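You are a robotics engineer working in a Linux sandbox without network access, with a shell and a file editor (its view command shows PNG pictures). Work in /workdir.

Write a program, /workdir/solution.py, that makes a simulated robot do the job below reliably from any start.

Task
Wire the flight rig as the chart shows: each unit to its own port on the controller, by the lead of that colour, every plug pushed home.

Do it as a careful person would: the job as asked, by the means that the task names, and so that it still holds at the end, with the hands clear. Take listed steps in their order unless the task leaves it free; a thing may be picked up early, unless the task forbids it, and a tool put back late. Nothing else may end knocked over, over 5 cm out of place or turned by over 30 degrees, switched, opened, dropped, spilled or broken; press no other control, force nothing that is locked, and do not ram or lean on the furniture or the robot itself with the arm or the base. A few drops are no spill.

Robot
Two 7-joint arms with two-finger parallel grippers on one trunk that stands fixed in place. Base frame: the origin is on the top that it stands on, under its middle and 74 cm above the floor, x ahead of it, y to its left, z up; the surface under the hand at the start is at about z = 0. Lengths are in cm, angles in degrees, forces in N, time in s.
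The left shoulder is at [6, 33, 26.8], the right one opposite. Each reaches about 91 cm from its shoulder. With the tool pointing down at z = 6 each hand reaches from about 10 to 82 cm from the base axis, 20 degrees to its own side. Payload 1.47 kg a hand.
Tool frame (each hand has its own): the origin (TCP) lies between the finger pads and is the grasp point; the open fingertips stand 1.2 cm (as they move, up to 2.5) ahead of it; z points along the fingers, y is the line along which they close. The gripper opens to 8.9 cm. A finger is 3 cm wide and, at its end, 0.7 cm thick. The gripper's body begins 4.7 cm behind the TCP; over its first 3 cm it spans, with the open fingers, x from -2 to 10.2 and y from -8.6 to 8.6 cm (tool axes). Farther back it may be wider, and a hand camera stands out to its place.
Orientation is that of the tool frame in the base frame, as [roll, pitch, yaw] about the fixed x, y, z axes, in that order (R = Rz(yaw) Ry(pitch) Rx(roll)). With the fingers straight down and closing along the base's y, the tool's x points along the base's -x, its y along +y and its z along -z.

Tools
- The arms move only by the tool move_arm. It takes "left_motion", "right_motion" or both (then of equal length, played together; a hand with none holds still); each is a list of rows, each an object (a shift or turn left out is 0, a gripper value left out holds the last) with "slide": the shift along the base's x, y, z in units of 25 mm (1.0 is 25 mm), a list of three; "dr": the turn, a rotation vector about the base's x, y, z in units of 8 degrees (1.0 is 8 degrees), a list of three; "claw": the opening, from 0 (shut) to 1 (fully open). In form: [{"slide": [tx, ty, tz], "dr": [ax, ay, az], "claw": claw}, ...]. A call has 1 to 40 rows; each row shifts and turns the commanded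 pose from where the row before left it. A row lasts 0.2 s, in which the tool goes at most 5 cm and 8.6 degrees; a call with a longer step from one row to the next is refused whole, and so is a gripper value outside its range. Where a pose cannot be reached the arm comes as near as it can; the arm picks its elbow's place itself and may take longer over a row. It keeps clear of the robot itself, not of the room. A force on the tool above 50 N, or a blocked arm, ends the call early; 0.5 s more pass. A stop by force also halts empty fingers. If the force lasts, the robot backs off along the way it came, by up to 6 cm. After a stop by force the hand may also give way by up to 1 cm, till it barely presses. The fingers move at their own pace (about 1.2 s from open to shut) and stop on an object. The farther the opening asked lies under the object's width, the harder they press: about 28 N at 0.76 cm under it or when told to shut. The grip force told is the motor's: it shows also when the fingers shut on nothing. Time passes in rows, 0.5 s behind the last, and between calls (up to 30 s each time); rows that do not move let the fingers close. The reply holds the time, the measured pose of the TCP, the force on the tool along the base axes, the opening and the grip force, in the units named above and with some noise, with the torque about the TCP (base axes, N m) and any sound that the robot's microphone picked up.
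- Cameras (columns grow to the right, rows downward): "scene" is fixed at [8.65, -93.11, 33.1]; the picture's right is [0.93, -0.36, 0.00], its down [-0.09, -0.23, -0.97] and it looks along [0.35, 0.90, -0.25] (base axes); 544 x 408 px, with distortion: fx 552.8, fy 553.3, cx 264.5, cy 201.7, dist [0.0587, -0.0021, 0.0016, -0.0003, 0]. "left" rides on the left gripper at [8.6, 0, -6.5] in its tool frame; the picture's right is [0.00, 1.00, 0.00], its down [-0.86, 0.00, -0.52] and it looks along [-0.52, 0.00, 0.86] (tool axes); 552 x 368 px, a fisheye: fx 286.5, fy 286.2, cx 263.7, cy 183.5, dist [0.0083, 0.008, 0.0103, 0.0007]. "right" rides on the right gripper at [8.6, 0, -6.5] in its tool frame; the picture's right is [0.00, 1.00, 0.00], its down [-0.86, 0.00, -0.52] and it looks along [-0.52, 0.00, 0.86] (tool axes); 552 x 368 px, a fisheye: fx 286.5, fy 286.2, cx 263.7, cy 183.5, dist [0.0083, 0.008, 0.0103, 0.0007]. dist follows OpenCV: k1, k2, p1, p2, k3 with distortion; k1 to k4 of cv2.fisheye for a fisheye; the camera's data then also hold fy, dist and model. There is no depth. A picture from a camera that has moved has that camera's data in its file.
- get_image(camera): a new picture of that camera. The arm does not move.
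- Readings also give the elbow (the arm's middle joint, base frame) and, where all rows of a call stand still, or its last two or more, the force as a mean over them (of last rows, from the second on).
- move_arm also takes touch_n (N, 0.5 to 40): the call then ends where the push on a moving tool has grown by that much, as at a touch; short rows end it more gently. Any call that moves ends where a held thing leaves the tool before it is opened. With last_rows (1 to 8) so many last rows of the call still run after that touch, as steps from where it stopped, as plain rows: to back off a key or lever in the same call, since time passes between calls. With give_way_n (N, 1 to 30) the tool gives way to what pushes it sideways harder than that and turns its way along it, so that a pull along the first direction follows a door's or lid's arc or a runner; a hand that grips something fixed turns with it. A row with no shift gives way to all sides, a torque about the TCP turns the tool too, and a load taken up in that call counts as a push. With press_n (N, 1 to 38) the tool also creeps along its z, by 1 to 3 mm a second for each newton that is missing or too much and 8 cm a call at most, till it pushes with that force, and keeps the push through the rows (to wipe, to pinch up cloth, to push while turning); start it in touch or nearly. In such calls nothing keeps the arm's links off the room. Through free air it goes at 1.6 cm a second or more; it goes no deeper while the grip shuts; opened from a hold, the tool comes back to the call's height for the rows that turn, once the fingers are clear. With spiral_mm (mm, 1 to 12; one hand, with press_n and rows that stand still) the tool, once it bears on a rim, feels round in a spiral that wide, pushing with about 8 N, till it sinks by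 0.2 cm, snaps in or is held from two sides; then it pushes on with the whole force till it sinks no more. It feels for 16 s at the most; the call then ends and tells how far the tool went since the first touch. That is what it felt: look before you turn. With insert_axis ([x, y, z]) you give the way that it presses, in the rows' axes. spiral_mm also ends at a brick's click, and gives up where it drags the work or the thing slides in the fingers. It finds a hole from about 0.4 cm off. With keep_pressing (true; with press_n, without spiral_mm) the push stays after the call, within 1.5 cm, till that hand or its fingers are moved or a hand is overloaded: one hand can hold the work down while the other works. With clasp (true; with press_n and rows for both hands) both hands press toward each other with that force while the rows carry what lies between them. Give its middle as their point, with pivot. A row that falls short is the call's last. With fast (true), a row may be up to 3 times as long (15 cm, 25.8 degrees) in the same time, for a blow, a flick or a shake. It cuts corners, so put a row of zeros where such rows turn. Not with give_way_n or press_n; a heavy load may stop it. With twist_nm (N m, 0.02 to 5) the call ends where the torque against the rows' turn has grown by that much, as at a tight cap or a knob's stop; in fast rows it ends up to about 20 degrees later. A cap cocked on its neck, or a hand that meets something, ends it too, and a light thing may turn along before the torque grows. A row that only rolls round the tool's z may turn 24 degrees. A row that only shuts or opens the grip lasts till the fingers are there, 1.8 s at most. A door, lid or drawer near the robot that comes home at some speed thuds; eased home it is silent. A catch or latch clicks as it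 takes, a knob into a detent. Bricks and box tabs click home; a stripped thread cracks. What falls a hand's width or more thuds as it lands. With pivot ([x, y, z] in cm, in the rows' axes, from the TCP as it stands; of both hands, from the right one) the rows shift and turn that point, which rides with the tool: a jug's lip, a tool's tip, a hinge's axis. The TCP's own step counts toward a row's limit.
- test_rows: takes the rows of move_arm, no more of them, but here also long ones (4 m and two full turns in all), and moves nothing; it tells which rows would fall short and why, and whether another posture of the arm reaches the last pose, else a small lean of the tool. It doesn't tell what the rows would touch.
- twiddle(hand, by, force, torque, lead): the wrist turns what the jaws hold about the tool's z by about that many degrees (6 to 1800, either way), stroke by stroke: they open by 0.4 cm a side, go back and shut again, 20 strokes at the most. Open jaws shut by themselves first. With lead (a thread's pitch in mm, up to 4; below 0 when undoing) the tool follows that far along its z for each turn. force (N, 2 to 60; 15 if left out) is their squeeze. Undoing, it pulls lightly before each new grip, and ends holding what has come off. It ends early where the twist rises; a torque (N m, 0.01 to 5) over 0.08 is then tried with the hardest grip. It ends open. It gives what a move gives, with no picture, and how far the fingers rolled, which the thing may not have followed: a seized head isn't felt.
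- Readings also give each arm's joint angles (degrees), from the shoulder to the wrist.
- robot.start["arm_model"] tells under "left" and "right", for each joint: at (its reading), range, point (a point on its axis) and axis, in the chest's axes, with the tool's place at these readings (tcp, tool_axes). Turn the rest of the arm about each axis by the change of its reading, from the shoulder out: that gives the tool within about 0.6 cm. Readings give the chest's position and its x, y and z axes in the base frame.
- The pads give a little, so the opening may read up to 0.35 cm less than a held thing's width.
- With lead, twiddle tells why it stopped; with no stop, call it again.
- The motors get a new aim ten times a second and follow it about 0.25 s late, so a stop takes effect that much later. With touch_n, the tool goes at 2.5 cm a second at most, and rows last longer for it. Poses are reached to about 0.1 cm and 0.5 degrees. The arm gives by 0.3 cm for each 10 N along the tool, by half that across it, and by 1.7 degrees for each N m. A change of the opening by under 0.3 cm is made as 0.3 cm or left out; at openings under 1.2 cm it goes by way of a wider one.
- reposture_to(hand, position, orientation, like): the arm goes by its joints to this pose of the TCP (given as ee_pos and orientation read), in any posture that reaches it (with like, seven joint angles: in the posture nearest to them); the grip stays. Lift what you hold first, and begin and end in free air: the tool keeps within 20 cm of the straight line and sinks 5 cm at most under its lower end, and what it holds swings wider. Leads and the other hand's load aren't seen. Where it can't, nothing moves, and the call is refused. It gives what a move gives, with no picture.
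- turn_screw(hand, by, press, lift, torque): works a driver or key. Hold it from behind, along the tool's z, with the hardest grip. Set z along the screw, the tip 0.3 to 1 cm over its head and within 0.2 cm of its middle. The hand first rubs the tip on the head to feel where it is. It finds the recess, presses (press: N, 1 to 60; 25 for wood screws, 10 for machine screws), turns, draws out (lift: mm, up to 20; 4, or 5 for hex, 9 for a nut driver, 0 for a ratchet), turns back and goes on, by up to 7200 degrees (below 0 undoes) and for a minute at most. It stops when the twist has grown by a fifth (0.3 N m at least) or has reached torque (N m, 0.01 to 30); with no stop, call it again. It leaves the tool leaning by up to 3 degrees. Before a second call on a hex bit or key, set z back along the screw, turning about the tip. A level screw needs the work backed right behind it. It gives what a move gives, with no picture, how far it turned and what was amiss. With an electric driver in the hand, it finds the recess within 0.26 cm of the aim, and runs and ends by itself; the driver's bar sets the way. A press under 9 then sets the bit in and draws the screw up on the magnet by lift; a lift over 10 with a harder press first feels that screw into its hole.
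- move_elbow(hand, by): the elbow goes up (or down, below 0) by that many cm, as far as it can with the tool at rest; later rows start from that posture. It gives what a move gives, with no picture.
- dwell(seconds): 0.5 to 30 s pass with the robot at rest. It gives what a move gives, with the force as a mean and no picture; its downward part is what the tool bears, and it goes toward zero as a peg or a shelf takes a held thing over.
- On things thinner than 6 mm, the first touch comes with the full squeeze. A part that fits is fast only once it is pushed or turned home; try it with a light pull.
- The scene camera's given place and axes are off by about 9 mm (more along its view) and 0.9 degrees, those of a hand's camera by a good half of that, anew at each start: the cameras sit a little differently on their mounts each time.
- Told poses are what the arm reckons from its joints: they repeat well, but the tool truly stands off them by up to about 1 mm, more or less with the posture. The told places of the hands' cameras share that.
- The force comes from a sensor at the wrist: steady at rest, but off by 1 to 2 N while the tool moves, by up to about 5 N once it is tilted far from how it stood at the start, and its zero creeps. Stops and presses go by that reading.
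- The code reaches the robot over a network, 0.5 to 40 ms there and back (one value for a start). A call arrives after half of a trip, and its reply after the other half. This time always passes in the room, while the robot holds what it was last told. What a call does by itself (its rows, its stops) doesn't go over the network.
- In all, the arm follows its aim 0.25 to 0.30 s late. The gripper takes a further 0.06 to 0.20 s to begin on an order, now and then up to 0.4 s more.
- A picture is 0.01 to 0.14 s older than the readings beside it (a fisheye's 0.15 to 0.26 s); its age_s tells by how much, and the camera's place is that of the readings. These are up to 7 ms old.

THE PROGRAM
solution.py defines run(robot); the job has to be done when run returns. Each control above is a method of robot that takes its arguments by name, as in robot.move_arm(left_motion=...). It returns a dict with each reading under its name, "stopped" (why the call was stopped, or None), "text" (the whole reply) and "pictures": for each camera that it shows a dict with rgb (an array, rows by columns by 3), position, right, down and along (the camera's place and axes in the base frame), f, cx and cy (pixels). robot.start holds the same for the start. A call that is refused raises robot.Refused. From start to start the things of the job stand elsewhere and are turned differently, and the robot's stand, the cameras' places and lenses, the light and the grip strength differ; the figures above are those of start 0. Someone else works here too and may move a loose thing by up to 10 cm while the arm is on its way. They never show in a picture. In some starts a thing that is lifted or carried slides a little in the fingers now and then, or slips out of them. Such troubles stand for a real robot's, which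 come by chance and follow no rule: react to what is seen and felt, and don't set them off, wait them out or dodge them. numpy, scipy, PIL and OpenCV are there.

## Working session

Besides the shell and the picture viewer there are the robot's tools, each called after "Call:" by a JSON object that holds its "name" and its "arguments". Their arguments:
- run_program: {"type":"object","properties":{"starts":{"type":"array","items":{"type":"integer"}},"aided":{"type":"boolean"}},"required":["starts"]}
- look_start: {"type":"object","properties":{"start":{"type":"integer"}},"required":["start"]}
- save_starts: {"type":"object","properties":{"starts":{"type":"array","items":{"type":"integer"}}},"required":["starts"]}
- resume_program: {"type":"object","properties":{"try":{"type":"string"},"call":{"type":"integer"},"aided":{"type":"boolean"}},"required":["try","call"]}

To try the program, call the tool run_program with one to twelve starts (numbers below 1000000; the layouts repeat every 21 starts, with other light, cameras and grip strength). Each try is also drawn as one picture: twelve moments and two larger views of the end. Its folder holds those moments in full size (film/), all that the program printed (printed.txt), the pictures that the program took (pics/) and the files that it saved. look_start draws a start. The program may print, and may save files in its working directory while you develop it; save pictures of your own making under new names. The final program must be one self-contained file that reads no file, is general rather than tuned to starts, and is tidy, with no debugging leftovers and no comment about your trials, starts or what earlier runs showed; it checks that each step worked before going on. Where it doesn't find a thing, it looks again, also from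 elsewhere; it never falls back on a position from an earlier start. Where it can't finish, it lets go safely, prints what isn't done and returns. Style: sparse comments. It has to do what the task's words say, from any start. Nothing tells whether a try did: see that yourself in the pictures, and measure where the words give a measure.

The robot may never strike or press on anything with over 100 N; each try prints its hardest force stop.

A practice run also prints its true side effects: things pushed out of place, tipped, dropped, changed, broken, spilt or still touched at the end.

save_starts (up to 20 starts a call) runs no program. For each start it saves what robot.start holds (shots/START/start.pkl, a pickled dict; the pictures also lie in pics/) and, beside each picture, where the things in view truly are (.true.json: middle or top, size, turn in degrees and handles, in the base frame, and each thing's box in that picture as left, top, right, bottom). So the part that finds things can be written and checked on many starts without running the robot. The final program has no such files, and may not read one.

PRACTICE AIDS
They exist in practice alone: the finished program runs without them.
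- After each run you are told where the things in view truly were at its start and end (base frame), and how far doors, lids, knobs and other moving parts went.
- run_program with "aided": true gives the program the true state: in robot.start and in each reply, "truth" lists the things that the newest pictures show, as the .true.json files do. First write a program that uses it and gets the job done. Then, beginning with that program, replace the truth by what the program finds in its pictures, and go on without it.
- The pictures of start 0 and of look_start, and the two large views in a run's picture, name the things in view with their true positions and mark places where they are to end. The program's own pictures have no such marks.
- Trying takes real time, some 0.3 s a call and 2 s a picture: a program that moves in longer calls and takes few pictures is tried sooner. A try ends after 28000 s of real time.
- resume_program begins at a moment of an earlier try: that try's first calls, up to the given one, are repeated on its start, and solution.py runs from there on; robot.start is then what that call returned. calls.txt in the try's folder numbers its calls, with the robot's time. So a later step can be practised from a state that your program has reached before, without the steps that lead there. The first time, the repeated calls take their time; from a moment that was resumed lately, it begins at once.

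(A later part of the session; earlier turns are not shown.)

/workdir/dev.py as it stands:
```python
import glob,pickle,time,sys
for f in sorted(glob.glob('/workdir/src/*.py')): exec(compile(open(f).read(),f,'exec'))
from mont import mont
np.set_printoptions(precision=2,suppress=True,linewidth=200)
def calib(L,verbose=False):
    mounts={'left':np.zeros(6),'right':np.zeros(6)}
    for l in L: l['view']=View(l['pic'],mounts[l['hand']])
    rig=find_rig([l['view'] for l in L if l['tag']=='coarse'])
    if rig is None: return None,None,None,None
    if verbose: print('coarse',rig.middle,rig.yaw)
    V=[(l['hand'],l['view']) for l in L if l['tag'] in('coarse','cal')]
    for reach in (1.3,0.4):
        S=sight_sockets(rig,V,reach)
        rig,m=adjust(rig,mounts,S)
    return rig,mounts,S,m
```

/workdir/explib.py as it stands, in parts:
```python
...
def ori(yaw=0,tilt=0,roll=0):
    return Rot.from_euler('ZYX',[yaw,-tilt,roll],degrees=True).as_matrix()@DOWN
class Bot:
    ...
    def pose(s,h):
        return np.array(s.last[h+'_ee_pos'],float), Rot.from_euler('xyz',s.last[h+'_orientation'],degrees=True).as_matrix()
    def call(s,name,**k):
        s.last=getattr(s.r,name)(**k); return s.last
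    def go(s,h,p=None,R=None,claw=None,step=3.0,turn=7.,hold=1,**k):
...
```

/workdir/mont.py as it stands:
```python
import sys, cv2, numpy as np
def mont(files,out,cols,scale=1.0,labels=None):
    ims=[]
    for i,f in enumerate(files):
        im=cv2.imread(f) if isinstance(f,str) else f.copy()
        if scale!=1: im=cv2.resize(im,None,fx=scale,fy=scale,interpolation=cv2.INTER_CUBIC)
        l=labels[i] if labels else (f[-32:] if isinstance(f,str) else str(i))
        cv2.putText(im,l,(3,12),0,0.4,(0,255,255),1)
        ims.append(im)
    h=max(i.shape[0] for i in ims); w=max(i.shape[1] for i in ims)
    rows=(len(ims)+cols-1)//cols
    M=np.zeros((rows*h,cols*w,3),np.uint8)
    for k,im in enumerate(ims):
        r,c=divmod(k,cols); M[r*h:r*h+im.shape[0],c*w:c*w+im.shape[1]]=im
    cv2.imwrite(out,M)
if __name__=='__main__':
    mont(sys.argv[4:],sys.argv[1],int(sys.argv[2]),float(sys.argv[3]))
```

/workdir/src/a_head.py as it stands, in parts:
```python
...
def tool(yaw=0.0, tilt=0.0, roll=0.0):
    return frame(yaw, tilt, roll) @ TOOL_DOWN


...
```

```bash
cd /workdir && head -16 runs/009_start0/printed.txt | cut -c1-250
```

```text
l (33, 35, 13, 0) 0.11 0.1 [22, -37, -28, 163, -21, 52, -168] [-6, 41, 53] 
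l (40, 37, 12, -37) 0.16 0.4 [75, -66, -74, 146, -64, 79, -175] [4, 60, 40] 
l (40, 37, 6, -37) 0.06 0.4 [78, -66, -86, 148, -73, 72, -173] [5, 60, 39] 
l (40, 37, 6, -60) 0.05 16.3 [81, -97, -82, 147, -86, 100, -176] [7, 63, 24] []
l (40, 37, 6, -90) 0.05 46.4 [83, -107, -80, 147, -91, 110, -175] [8, 62, 19] []
l (40, 8, 7, 0) 0.04 0.4 [136, -87, -83, 131, -83, 93, -92] [31, 49, 29] 
l (24, 30, 6, -30) 0.06 0.5 [58, -100, -77, 179, -78, 100, -153] [-5, 60, 23] 
l (24, 30, 6, -60) 0.16 3.1 [64, -116, -81, 177, -82, 116, -176] [-1, 59, 15] []
l (40, 25, 7, 0) 0.10 0.5 [103, -92, -81, 145, -83, 98, -112] [17, 60, 27] 
stopped stopped in row 9 (left hand): the arm was blocked (forearm on something outside); the commanded pose is now the measured one
l (40, 52, 6, -20) 8.02 5.3 [73, -97, -81, 144, -87, 101, -158] [2, 62, 24] []
stopped stopped in row 2 (left hand): the arm was blocked (forearm on something outside); the commanded pose is now the measured one
l (40, 52, 6, -45) 8.05 25.6 [73, -97, -81, 144, -87, 100, -163] [2, 62, 24] []
l (36, 30, 6, 90) 0.15 0.4 [86, -92, -82, 155, -83, 96, -29] [9, 63, 27] 
l (36, 30, 6, 170) 0.13 0.4 [85, -88, -82, 155, -82, 91, 50] [9, 63, 29] 
l (40, 0, 7, 0) 0.10 0.4 [152, -87, -84, 120, -84, 94, -87] [34, 42, 29] 
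```

View /workdir/runs/009_start0/film.png

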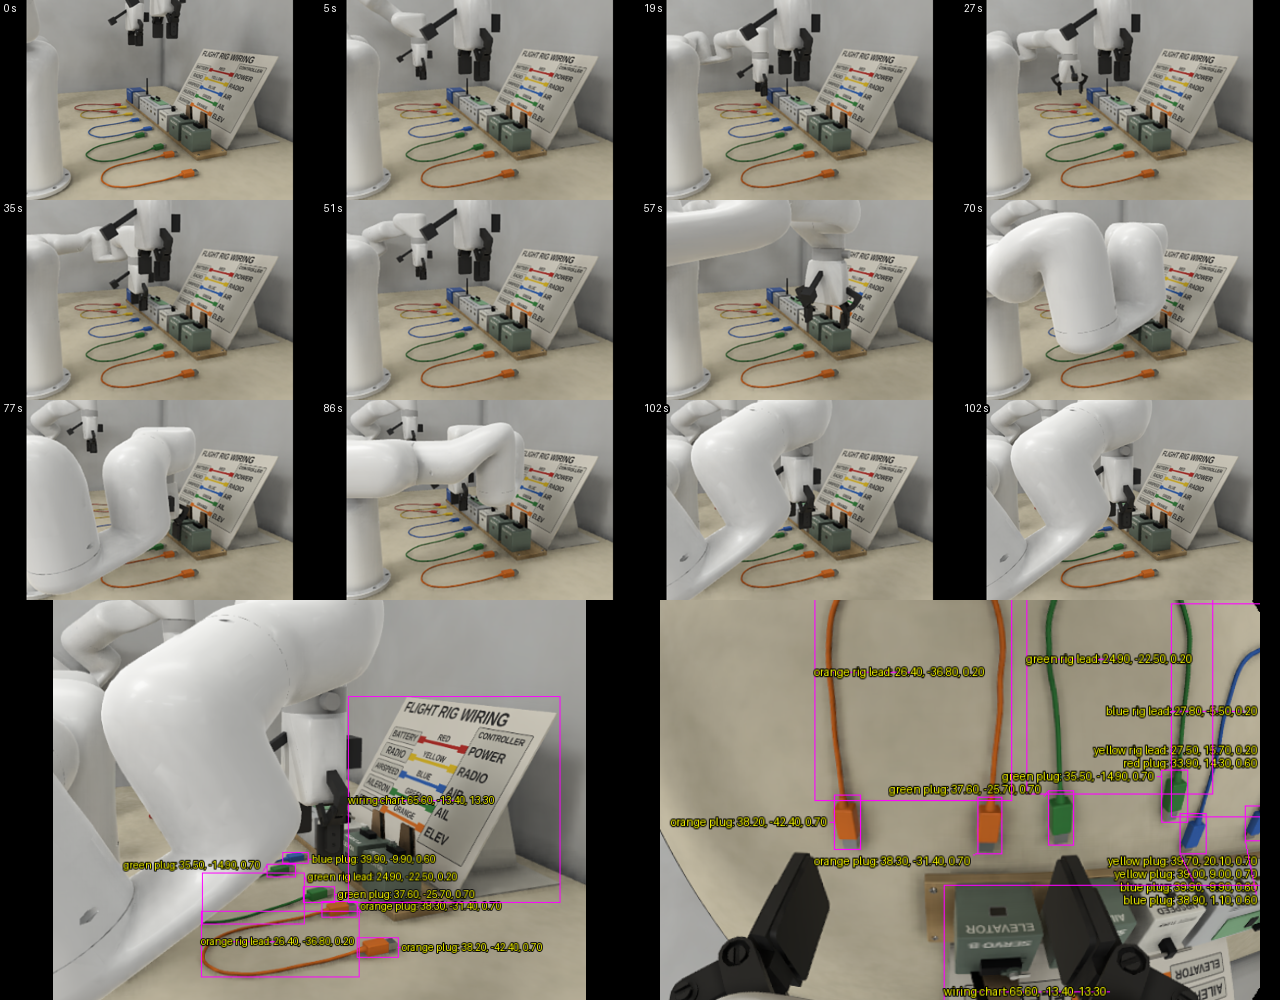

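```bash
cd /workdir && cat > kin.py <<'E'
from dev import *
S=pickle.load(open('shots/0/start.pkl','rb'))
CH=np.array(S['chest position'])
def fk(h,q):
    m=S['arm_model'][h]; R=np.eye(3); t=np.zeros(3); pts=[]
    for a,p,ax,v in zip(m['at'],m['point'],m['axis'],q):
        pts.append(R@p+t+CH)
        r=Rotation.from_rotvec(np.array(ax)/np.linalg.norm(ax)*(v-a),degrees=True).as_matrix()
        t=R@(p-r@p)+t; R=R@r
    return R@m['tcp']+t+CH,R@np.array(m['tool_axes']).T,np.array(pts)
def swivel(h,P):
    s,e,w=P[1],P[3],P[4]; u=(w-s)/np.linalg.norm(w-s); up=UP-u*u[2]; up/=np.linalg.norm(up); l=np.cross(up,u)
    return np.degrees(np.arctan2((e-s)@l,(e-s)@up))*(1 if h=='left' else -1)
def ik(h,p,R,sw,q0):
    def f(q):
        a,b,P=fk(h,q); return np.r_[a-p,Rotation.from_matrix(b@R.T).as_rotvec(degrees=True)*.3,0.2*(swivel(h,P)-sw)]
    r=least_squares(f,q0); return r.x,np.abs(r.fun).max()
if __name__=='__main__':
    for q in ([-99,-22,84,126,-158,-66,-28],[77,-37,-44,122,-25,86,-139]):
        a,b,P=fk('right',q); print(a,P[3],P[4],swivel('right',P))
    for name,sw,q0 in (('normal',15,[40,-25,-20,140,-10,65,-150]),('flip-in',-20,[-99,-22,84,126,-158,-66,-28]),('flip-out',20,[90,-22,-84,126,158,-66,0])):
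        print(name)
        for p in ((33,35,13),(42,52,2.7),(46,38,2.7),(42,26,6.5),(23,26,2.7),(22,8,2.7),(42,8,6.5),(42,0,6.5),(42,-8,6.5),(30,-5,2.7),(30,36,26)):
            q,e=ik('left',np.array(p),tool(),sw,q0); P=fk('left',q)[2]
            print('  ',p,np.round(q).astype(int),f'{e:.1f}','elbow',P[3].round(),'wrist',P[4].round())
E
python3 kin.py
```

```text
[ 33.22 -33.02  19.03] [ 12.78 -23.47  54.15] [ 43.17 -36.71  42.57] -23.87578232151051
[ 40.61 -22.78  33.  ] [  6.24 -48.06  52.46] [ 34.54 -27.9   57.57] 37.55011511487161
normal
   (33, 35, 13) [  17  -35  -23  163  -17   51 -171] 0.0 elbow [-6. 39. 54.] wrist [25. 36. 38.]
   (42, 52, 2.7) [ -83   19   52  141  -30   31 -186] 0.0 elbow [12. 45. 53.] wrist [34. 51. 27.]
   (46, 38, 2.7) [ -63   19   53  142  -31   31 -165] 0.0 elbow [15. 42. 54.] wrist [39. 40. 27.]
   (42, 26, 6.5) [  95  -15  -87  149  -26   35 -150] 0.0 elbow [12. 40. 55.] wrist [35. 30. 31.]
   (23, 26, 2.7) [  34  -35  -27  185  -30   31 -141] 0.0 elbow [-3. 42. 53.] wrist [17. 31. 27.]
   (22, 8, 2.7) [125 -15 -76 162 -36  26 -97] 0.0 elbow [14. 36. 55.] wrist [21. 16. 27.]
   (42, 8, 6.5) [ 158  -18 -124  134  -25   38 -127] 0.0 elbow [19. 33. 54.] wrist [37. 14. 31.]
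   (42, 0, 6.5) [   3   23   41  123  -23   41 -121] 0.0 elbow [21. 29. 52.] wrist [38.  6. 31.]
   (42, -8, 6.5) [  21   30   31  109  -21   46 -117] 0.0 elbow [23. 24. 50.] wrist [39. -1. 31.]
   (30, -5, 2.7) [  15   23   41  132  -28   33 -102] 0.0 elbow [20. 26. 52.] wrist [28.  2. 27.]
   (30, 36, 26) [   8  -50  -11  150   -9   79 -177] 0.0 elbow [-13.  37.  50.] wrist [22. 36. 51.]
flip-in
   (33, 35, 13) [ -97  -19   80  137 -155  -49  -34] 0.0 elbow [12. 25. 55.] wrist [39. 39. 38.]
   (42, 52, 2.7) [-183  -37  145  109 -150  -43  -55] 0.0 elbow [27. 37. 48.] wrist [46. 58. 27.]
   (46, 38, 2.7) [-162  -36  145  110 -150  -43  -35] 0.0 elbow [27. 29. 48.] wrist [52. 42. 27.]
   (42, 26, 6.5) [-134  -28  134  119 -151  -45  -17] 0.0 elbow [21. 23. 51.] wrist [49. 28. 31.]
   (23, 26, 2.7) [ -74  -20   81  162 -136  -29  -34] 0.0 elbow [ 8. 23. 55.] wrist [29. 30. 27.]
   (22, 8, 2.7) [ -79  -25  125  136 -143  -34   17] 0.0 elbow [ 7. 17. 52.] wrist [29.  6. 27.]
   (42, 8, 6.5) [-122  -38  146   99 -154  -51   13] 0.0 elbow [20. 16. 47.] wrist [49.  6. 31.]
   (42, 0, 6.5) [-121  -46  152   83 -156  -57   25] 0.0 elbow [21. 13. 44.] wrist [49. -3. 31.]
   (42, -8, 6.5) [-122  -60  157   56 -158  -68   37] 0.0 elbow [22. 11. 37.] wrist [ 48. -13.  31.]
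   (30, -5, 2.7) [-103  -43  150   96 -153  -48   35] 0.0 elbow [14. 11. 45.] wrist [36. -9. 27.]
   (30, 36, 26) [ -65  -24   42  129 -163  -70  -31] 0.0 elbow [ 6. 24. 55.] wrist [37. 40. 51.]
flip-out
   (33, 35, 13) [ 88 -19 -80 137 155 -49  26] 0.0 elbow [11. 42. 55.] wrist [40. 32. 38.]
   (42, 52, 2.7) [ 128  -37 -145  109  150  -43   -1] 0.0 elbow [21. 48. 48.] wrist [50. 52. 27.]
   (46, 38, 2.7) [ 148  -36 -145  110  150  -43   20] 0.0 elbow [25. 42. 48.] wrist [53. 35. 27.]
   (42, 26, 6.5) [ 156  -28 -134  119  151  -45   39] 0.0 elbow [23. 37. 51.] wrist [48. 21. 31.]
   (23, 26, 2.7) [119 -20 -81 162 136 -29  79] 0.0 elbow [15. 39. 55.] wrist [24. 19. 27.]
   (22, 8, 2.7) [ 13  25  55 136 143 -34  98] 0.0 elbow [20. 25. 52.] wrist [21.  0. 27.]
   (42, 8, 6.5) [ 192  -38 -146   99  154  -51   57] 0.0 elbow [26. 26. 47.] wrist [46.  2. 31.]
   (42, 0, 6.5) [ 206  -46 -152   83  156  -57   60] 0.0 elbow [27. 20. 44.] wrist [46. -7. 31.]
   (42, -8, 6.5) [ 219  -60 -157   56  158  -68   60] 0.0 elbow [26. 14. 37.] wrist [ 46. -15.  31.]
   (30, -5, 2.7) [ 218  -43 -150   96  153  -48   80] 0.0 elbow [23. 17. 45.] wrist [ 31. -12.  27.]
   (30, 36, 26) [ 50 -24 -42 129 163 -70  17] 0.0 elbow [ 3. 42. 55.] wrist [37. 34. 51.]
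```

```bash
cd /workdir && python3 mont.py v/a.png 5 0.42 $(for i in $(seq 0 20); do echo shots/$i/pics/000_scene.png; done)
```

```text
(no output)
```

View /workdir/v/a.png

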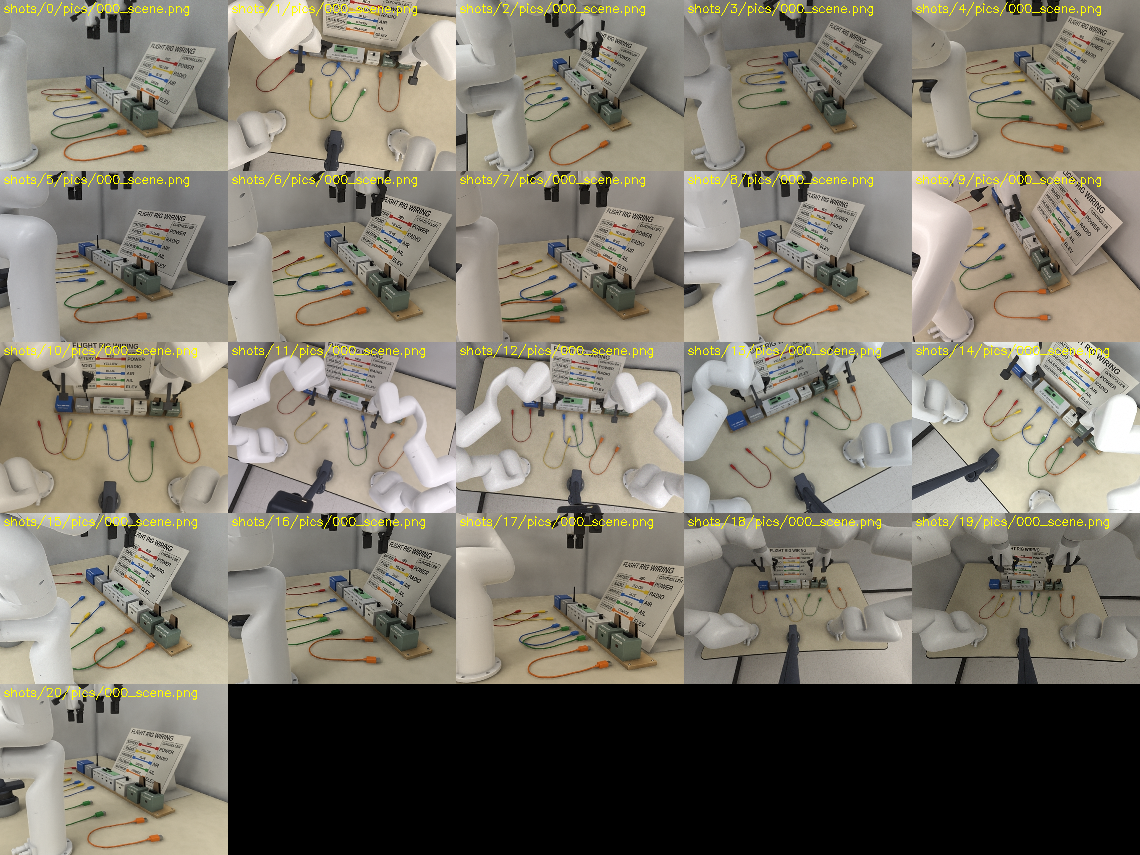

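```bash
cd /workdir && cat > e6.py <<'E'
def extra(r): return [l[:200] for l in r['text'].split('\n') if l.split(':')[0] not in r and 'angles' not in l]
def run(robot):
    b=Bot(robot)
    for h,sg in (('left',1),('right',-1)):
        try:
            r=b.call('reposture_to',hand=h,position=[33,sg*30,24],orientation=[180,0,180],like=[95,20,-115,130,-160,-65,-25])
            print(h,r['clock'],r[h+'_ee_pos'],np.round(r[h+'_joint angles']).astype(int).tolist(),r['stopped'],r['text'][:150])
        except robot.Refused as e: print(h,'refused',e); return
    for h,sg in (('left',1),('right',-1)):
        for x,y,z,yaw,t in ((33,35,13,0,0),(40,37,6,-37,0),(40,37,6,-90,0),(40,8,7,0,0),(24,28,6,27,0),(27,34,14,0,-15),(33,26,14,0,-22),(40,25,7,0,0),(40,52,6,-20,0),(36,30,6,90,0),(36,30,6,130,0),(40,0,7,0,0),(24,0,6,-40,0),(24,0,6,40,0),(42,-8,7,0,0),(35,-14,14,0,0),(38,8,13,20,25),(33,30,24,0,0)):
            b.cmd[h]=b.pose(h); r=b.go(h,[x,sg*y,z],ori(sg*yaw,t))
            p,R=b.pose(h); e=np.linalg.norm(p-[x,sg*y,z]); a=np.degrees(Rot.from_matrix(R@ori(sg*yaw,t).T).magnitude())
            print(h[0],(x,y,z,yaw,t),f'{e:.2f} {a:.1f}',np.round(r[h+'_joint angles']).astype(int).tolist(),np.round(r[h+'_elbow']).astype(int).tolist(),r['text'][:200] if e>.3 or a>1.5 else '')
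E
cat explib.py e6.py > solution.py
```

```text
(no output)
```

Call:
{"name": "run_program", "arguments": {"starts": [17], "aided": true}}

```text
start 17: the program ran to its end; ended at 101 s after 38 calls; force stops 1, the hardest at 77 N; side effects: none; picture: runs/010_start17/film.png
truly, at the start (base frame, cm): red rig lead middle [18.3, 5.6, 0.3]; red plug middle [24.4, 17.3, 0.7], turned -48.0 degrees; red plug middle [31.0, 7.8, 0.7], turned -54.0 degrees; yellow rig lead middle [24.3, 8.6, 0.5]; yellow plug middle [35.9, 13.5, 0.6], turned -94.0 degrees; yellow plug middle [36.3, 1.1, 0.6], turned -105.0 degrees; blue rig lead middle [27.0, -17.3, 0.2]; blue plug middle [40.1, -18.1, 0.6], turned -69.0 degrees; blue plug middle [35.8, -8.0, 0.6], turned -68.0 degrees; green rig lead middle [27.9, -20.7, 0.3]; green plug middle [40.6, -23.4, 0.7], turned -79.0 degrees; green plug middle [38.4, -12.6, 0.7], turned -77.0 degrees; orange rig lead middle [26.4, -38.1, 0.2]; orange plug middle [38.7, -42.5, 0.7], turned -85.0 degrees; orange plug middle [37.7, -31.6, 0.7], turned -85.0 degrees; wiring chart middle [66.4, -19.3, 13.3], turned -92.0 degrees
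truly, at the end (base frame, cm): red rig lead middle [18.3, 5.6, 0.3]; red plug middle [24.4, 17.3, 0.7], turned -48.0 degrees; red plug middle [31.0, 7.8, 0.7], turned -54.0 degrees; yellow rig lead middle [24.3, 8.6, 0.5]; yellow plug middle [35.9, 13.5, 0.6], turned -94.0 degrees; yellow plug middle [36.3, 1.1, 0.6], turned -105.0 degrees; blue rig lead middle [27.0, -17.3, 0.2]; blue plug middle [40.1, -18.1, 0.6], turned -69.0 degrees; blue plug middle [35.8, -8.0, 0.6], turned -68.0 degrees; green rig lead middle [27.9, -20.7, 0.3]; green plug middle [40.6, -23.4, 0.7], turned -79.0 degrees; green plug middle [38.4, -12.6, 0.7], turned -77.0 degrees; orange rig lead middle [26.4, -38.1, 0.2]; orange plug middle [38.7, -42.5, 0.7], turned -85.0 degrees; orange plug middle [37.7, -31.6, 0.7], turned -85.0 degrees; wiring chart middle [66.4, -19.3, 13.3], turned -92.0 degrees
1, -129, -66, 7] [15, 9, 41] 
l (24, 0, 6, -40, 0) 0.07 0.5 [104, 35, -57, 118, -139, -48, -17] [6, 13, 49] 
l (24, 0, 6, 40, 0) 0.09 0.3 [113, 49, -73, 121, -123, -59, 48] [1, 10, 45] 
l (42, -8, 7, 0, 0) 0.04 0.5 [70, 68, -58, 59, -126, -77, 22] [20, 8, 35] 
l (35, -14, 14, 0, 0) 0.08 0.3 [76, 67, -61, 46, -126, -87, 37] [17, 7, 36] 
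l (38, 8, 13, 20, 25) 0.11 0.4 [114, 48, -87, 120, -140, -46, 30] [2, 11, 46] 
l (33, 30, 24, 0, 0) 0.10 0.4 [123, 17, -128, 126, -165, -66, -12] [6, 26, 56] 
r (33, 35, 13, 0, 0) 0.06 0.3 [83, 20, -100, 137, -154, -50, -34] [12, -25, 55] 
r (40, 37, 6, -37, 0) 0.23 0.7 [36, 28, -55, 126, -146, -43, -78] [22, -27, 51] 
r (40, 37, 6, -90, 0) 0.41 0.6 [25, 22, -40, 124, -157, -40, -120] [21, -30, 52] clock: 64.4
left_ee_pos: [33.02, 29.97, 23.91]
left_orientation: [179.7, 0.3, -179.8]
left_contact_force: [0.2, -0.2, -0.4]
left_moment: [0.03, 0.03, 0.0]
left_width: 8.87
left_grip_force: 0.0
left_jo
stopped stopped in row 4 (right hand): the force on the tool passed its limit at 77 N (the readings are from after the stop); the commanded pose is now the measured one
r (40, 8, 7, 0, 0) 26.53 68.4 [36, 22, -46, 126, -156, -40, -95] [20, -28, 52] clock: 65.6
left_ee_pos: [32.98, 30.07, 23.91]
left_orientation: [179.7, 0.3, -179.7]
left_contact_force: [0.1, 0.3, -0.1]
left_moment: [-0.04, 0.01, 0.01]
left_width: 8.87
left_grip_force: 0.1
left_j
r (24, 28, 6, 27, 0) 0.17 1.4 [111, 24, -112, 160, -140, -37, -11] [7, -22, 54] 
r (27, 34, 14, 0, -15) 0.06 0.2 [78, 21, -92, 137, -160, -61, -29] [13, -24, 54] 
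r (33, 26, 14, 0, -22) 0.03 0.3 [63, 36, -69, 119, -148, -75, -25] [19, -18, 49] 
r (40, 25, 7, 0, 0) 0.05 0.1 [64, 34, -66, 125, -138, -49, -29] [18, -19, 50] 
r (40, 52, 6, -20, 0) 0.04 0.4 [10, 37, -54, 114, -140, -50, -86] [27, -34, 48] 
r (36, 30, 6, 90, 0) 0.18 0.5 [72, 49, -87, 140, -118, -58, 31] [18, -13, 46] 
r (36, 30, 6, 130, 0) 0.05 0.3 [72, 57, -90, 141, -112, -65, 66] [19, -11, 43] 
r (40, 0, 7, 0, 0) 0.11 0.3 [80, 58, -64, 91, -125, -68, 4] [15, -8, 41] 
r (24, 0, 6, -40, 0) 0.09 0.6 [107, 38, -62, 119, -135, -50, -22] [5, -13, 48] 
r (24, 0, 6, 40, 0) 0.08 0.5 [114, 52, -76, 121, -119, -62, 46] [1, -9, 44] 
r (42, -8, 7, 0, 0) 0.09 0.3 [72, 69, -61, 60, -123, -78, 21] [19, -8, 35] 
r (35, -14, 14, 0, 0) 0.06 0.6 [77, 68, -64, 48, -124, -88, 35] [17, -7, 36] 
r (38, 8, 13, 20, 25) 0.07 0.4 [114, 51, -89, 120, -136, -48, 27] [1, -10, 45] 
r (33, 30, 24, 0, 0) 0.04 0.1 [119, 19, -126, 126, -163, -66, -15] [7, -25, 56]
```

```bash
cd /workdir && grep -E '^(l|left|right) ' runs/010_start17/printed.txt | head -14 | cut -c1-150
```

```text
left 4.6 [33.02, 30.05, 23.98] [102, 30, -119, 127, -152, -71, -30] None clock: 4.6
right 14.0 [33.01, -30.04, 24.02] [102, 31, -118, 127, -152, -71, -30] None clock: 14.0
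l (33, 35, 13, 0, 0) 0.05 0.1 [83, 19, -100, 137, -155, -49, -34] [12, 25, 55] 
l (40, 37, 6, -37, 0) 0.06 0.4 [37, 28, -56, 126, -145, -43, -79] [22, 27, 51] 
l (40, 37, 6, -90, 0) 0.10 0.1 [26, 24, -41, 124, -156, -40, -121] [21, 29, 52] 
l (40, 8, 7, 0, 0) 0.12 0.1 [77, 45, -61, 107, -133, -58, -4] [15, 12, 46] 
l (24, 28, 6, 27, 0) 0.08 0.2 [115, 21, -114, 159, -146, -35, -3] [7, 23, 55] 
l (27, 34, 14, 0, -15) 0.10 0.2 [80, 17, -92, 137, -164, -59, -24] [13, 26, 55] 
l (33, 26, 14, 0, -22) 0.08 0.4 [61, 34, -66, 119, -150, -74, -22] [19, 19, 50] 
l (40, 25, 7, 0, 0) 0.07 0.4 [62, 32, -64, 124, -140, -47, -26] [18, 20, 51] 
l (40, 52, 6, -20, 0) 4.06 2.2 [16, 34, -53, 118, -143, -48, -78] [25, 32, 49] clock: 33.7
l (36, 30, 6, 90, 0) 0.21 0.2 [71, 45, -86, 140, -120, -55, 34] [18, 15, 47] 
l (36, 30, 6, 130, 0) 0.07 0.1 [72, 54, -88, 140, -114, -62, 68] [18, 12, 44] 
l (40, 0, 7, 0, 0) 0.08 0.4 [79, 55, -60, 91, -129, -66, 7] [15, 9, 41] 
```

View /workdir/runs/010_start17/film.png

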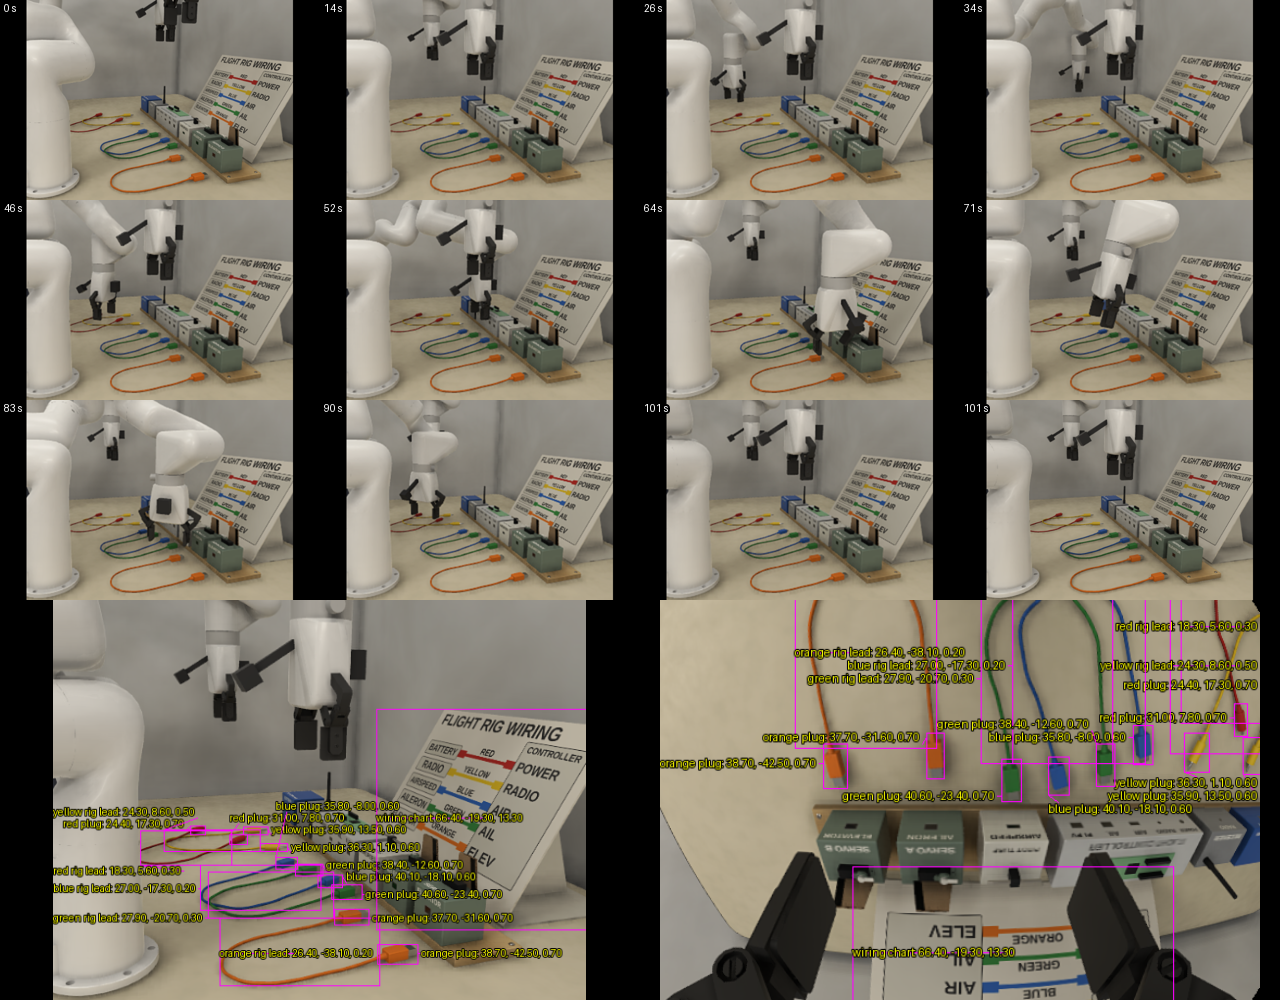

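```bash
cd /workdir && grep -B2 -A1 '^l (40, 52' runs/010_start17/printed.txt | cut -c1-250; sed -n 1,14p runs/010_start17/calls.txt | cut -c1-200; python3 mont.py v/a.png 2 1.0 shots/18/pics/000_scene.png shots/19/pics/000_scene.png shots/13/pics/000_scene.png shots/12/pics/000_scene.png
```

```text
l (40, 25, 7, 0, 0) 0.07 0.4 [62, 32, -64, 124, -140, -47, -26] [18, 20, 51] 
stopped stopped in row 10 (left hand): the arm was blocked; the commanded pose is now the measured one
l (40, 52, 6, -20, 0) 4.06 2.2 [16, 34, -53, 118, -143, -48, -78] [25, 32, 49] clock: 33.7
left_ee_pos: [40.11, 47.94, 6.05]
1 4.6 s reposture_to
2 14.0 s reposture_to
3 15.8 s move_arm
4 17.8 s move_arm
5 20.2 s move_arm
6 23.8 s move_arm
7 26.4 s move_arm
8 28.1 s move_arm
9 29.7 s move_arm
10 31.3 s move_arm
11 33.7 s move_arm
12 37.7 s move_arm
13 39.7 s move_arm
14 44.3 s move_arm
```

View /workdir/v/a.png

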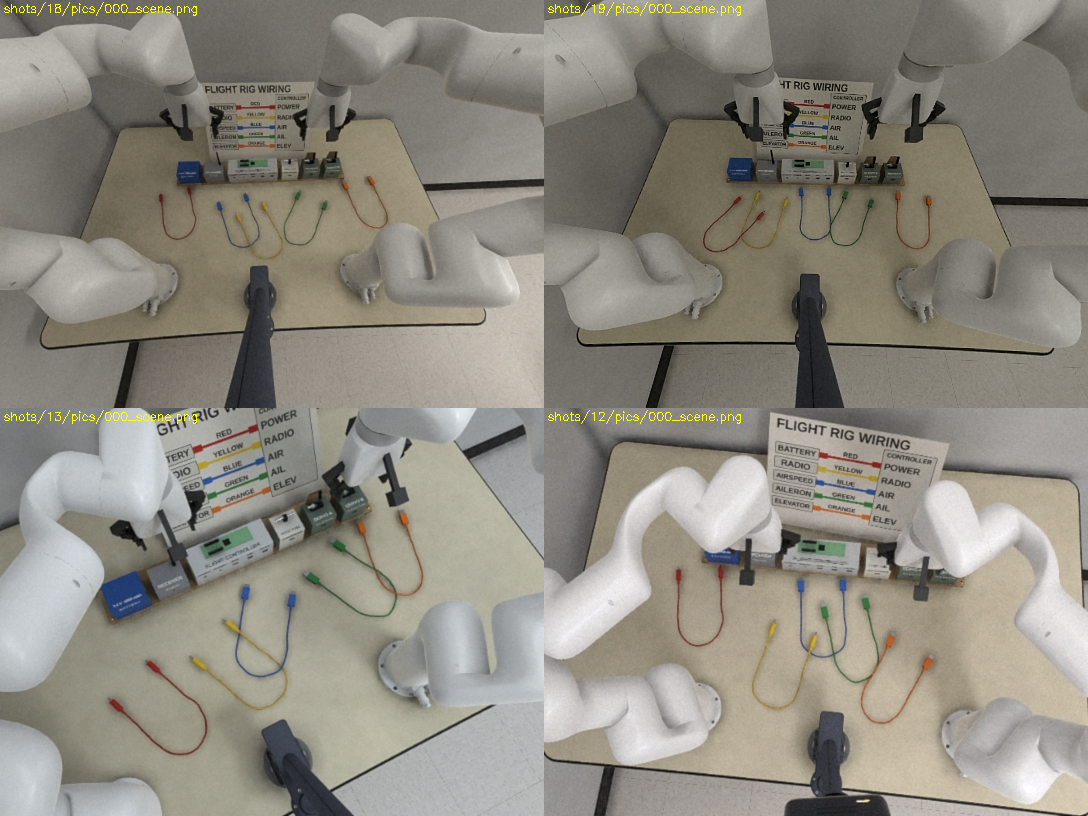

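```bash
cd /workdir && cat > t7.py <<'E'
from kin import *
for tgt in ((33,30,24),(30,26,29)):
  q1,e=ik('left',np.array(tgt),tool(),-25,[102,30,-119,127,-152,-71,-30]); print(tgt,q1.round(),fk('left',q1)[2][3])
  for s in (0,3,9,17,26,33,34):
    T=pickle.load(open(f'shots/{s}/start.pkl','rb'))
    for h in ('left','right'):
        q0=np.array(T[h+'_joint angles'])
        P=np.array([fk(h,q0+(q1-q0)*t)[0] for t in np.linspace(0,1,11)]); E=np.array([fk(h,q0+(q1-q0)*t)[2][3] for t in np.linspace(0,1,11)])
        if s in(0,17,26,33): print(s,h,q0.round(),'min',P.min(0).round(),'max',P.max(0).round(),'mid',P[5].round(),'elbow y',E[:,1].min().round(),E[:,1].max().round())
E
python3 t7.py
```

```text
(33, 30, 24) [ 109.   24. -121.  126. -158.  -68.  -23.] [ 7.03 22.37 54.58]
0 left [  40.  -12.  -13.  119.   -3.   73. -152.] min [33. 15. 21.] max [65. 30. 30.] mid [65. 18. 29.] elbow y 22.0 35.0
0 right [  77.  -37.  -44.  122.  -25.   86. -139.] min [ 33. -30.  21.] max [ 64. -17.  33.] mid [ 63. -19.  30.] elbow y -48.0 -22.0
17 left [  31.    9.   10.   90.   -2.   81. -139.] min [33. -1. 22.] max [70. 30. 35.] mid [69.  9. 33.] elbow y 22.0 27.0
17 right [-54. -43.  28. 125.  19.  95. 149.] min [ 33. -58.  20.] max [ 64. -27.  40.] mid [ 62. -51.  35.] elbow y -37.0 -18.0
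26 left [-75. -25.  54. 117.  20.  79. 152.] min [33. 26. 20.] max [66. 54. 38.] mid [66. 45. 33.] elbow y 22.0 34.0
26 right [  26.    4.   11.   92.   -1.   84. -143.] min [ 33. -30.  22.] max [70. -4. 36.] mid [ 69. -12.  34.] elbow y -29.0 -22.0
33 left [  74.  -34.  -46.  117.  -23.   88. -146.] min [33. 18. 22.] max [66. 30. 35.] mid [65. 21. 32.] elbow y 22.0 47.0
33 right [  54.  -20.  -16.  119.   -6.   80. -140.] min [ 33. -30.  21.] max [ 64. -11.  33.] mid [ 63. -14.  30.] elbow y -38.0 -22.0
(30, 26, 29) [ 130.   26. -133.  123. -161.  -76.  -12.] [ 2.62 23.02 54.64]
0 left [  40.  -12.  -13.  119.   -3.   73. -152.] min [30. 10. 25.] max [65. 26. 31.] mid [63. 12. 30.] elbow y 23.0 35.0
0 right [  77.  -37.  -44.  122.  -25.   86. -139.] min [ 30. -26.  25.] max [ 63. -11.  33.] mid [ 62. -13.  31.] elbow y -48.0 -23.0
17 left [  31.    9.   10.   90.   -2.   81. -139.] min [30. -1. 27.] max [68. 26. 37.] mid [66.  2. 36.] elbow y 22.0 27.0
17 right [-54. -43.  28. 125.  19.  95. 149.] min [ 30. -56.  24.] max [ 65. -21.  41.] mid [ 64. -45.  36.] elbow y -37.0 -18.0
26 left [-75. -25.  54. 117.  20.  79. 152.] min [30. 20. 23.] max [68. 52. 39.] mid [68. 39. 34.] elbow y 23.0 35.0
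26 right [  26.    4.   11.   92.   -1.   84. -143.] min [ 30. -26.  27.] max [69. -4. 37.] mid [67. -5. 36.] elbow y -29.0 -22.0
33 left [  74.  -34.  -46.  117.  -23.   88. -146.] min [30. 12. 26.] max [65. 27. 35.] mid [64. 15. 33.] elbow y 23.0 47.0
33 right [  54.  -20.  -16.  119.   -6.   80. -140.] min [ 30. -26.  25.] max [63. -7. 33.] mid [62. -9. 32.] elbow y -38.0 -23.0
```

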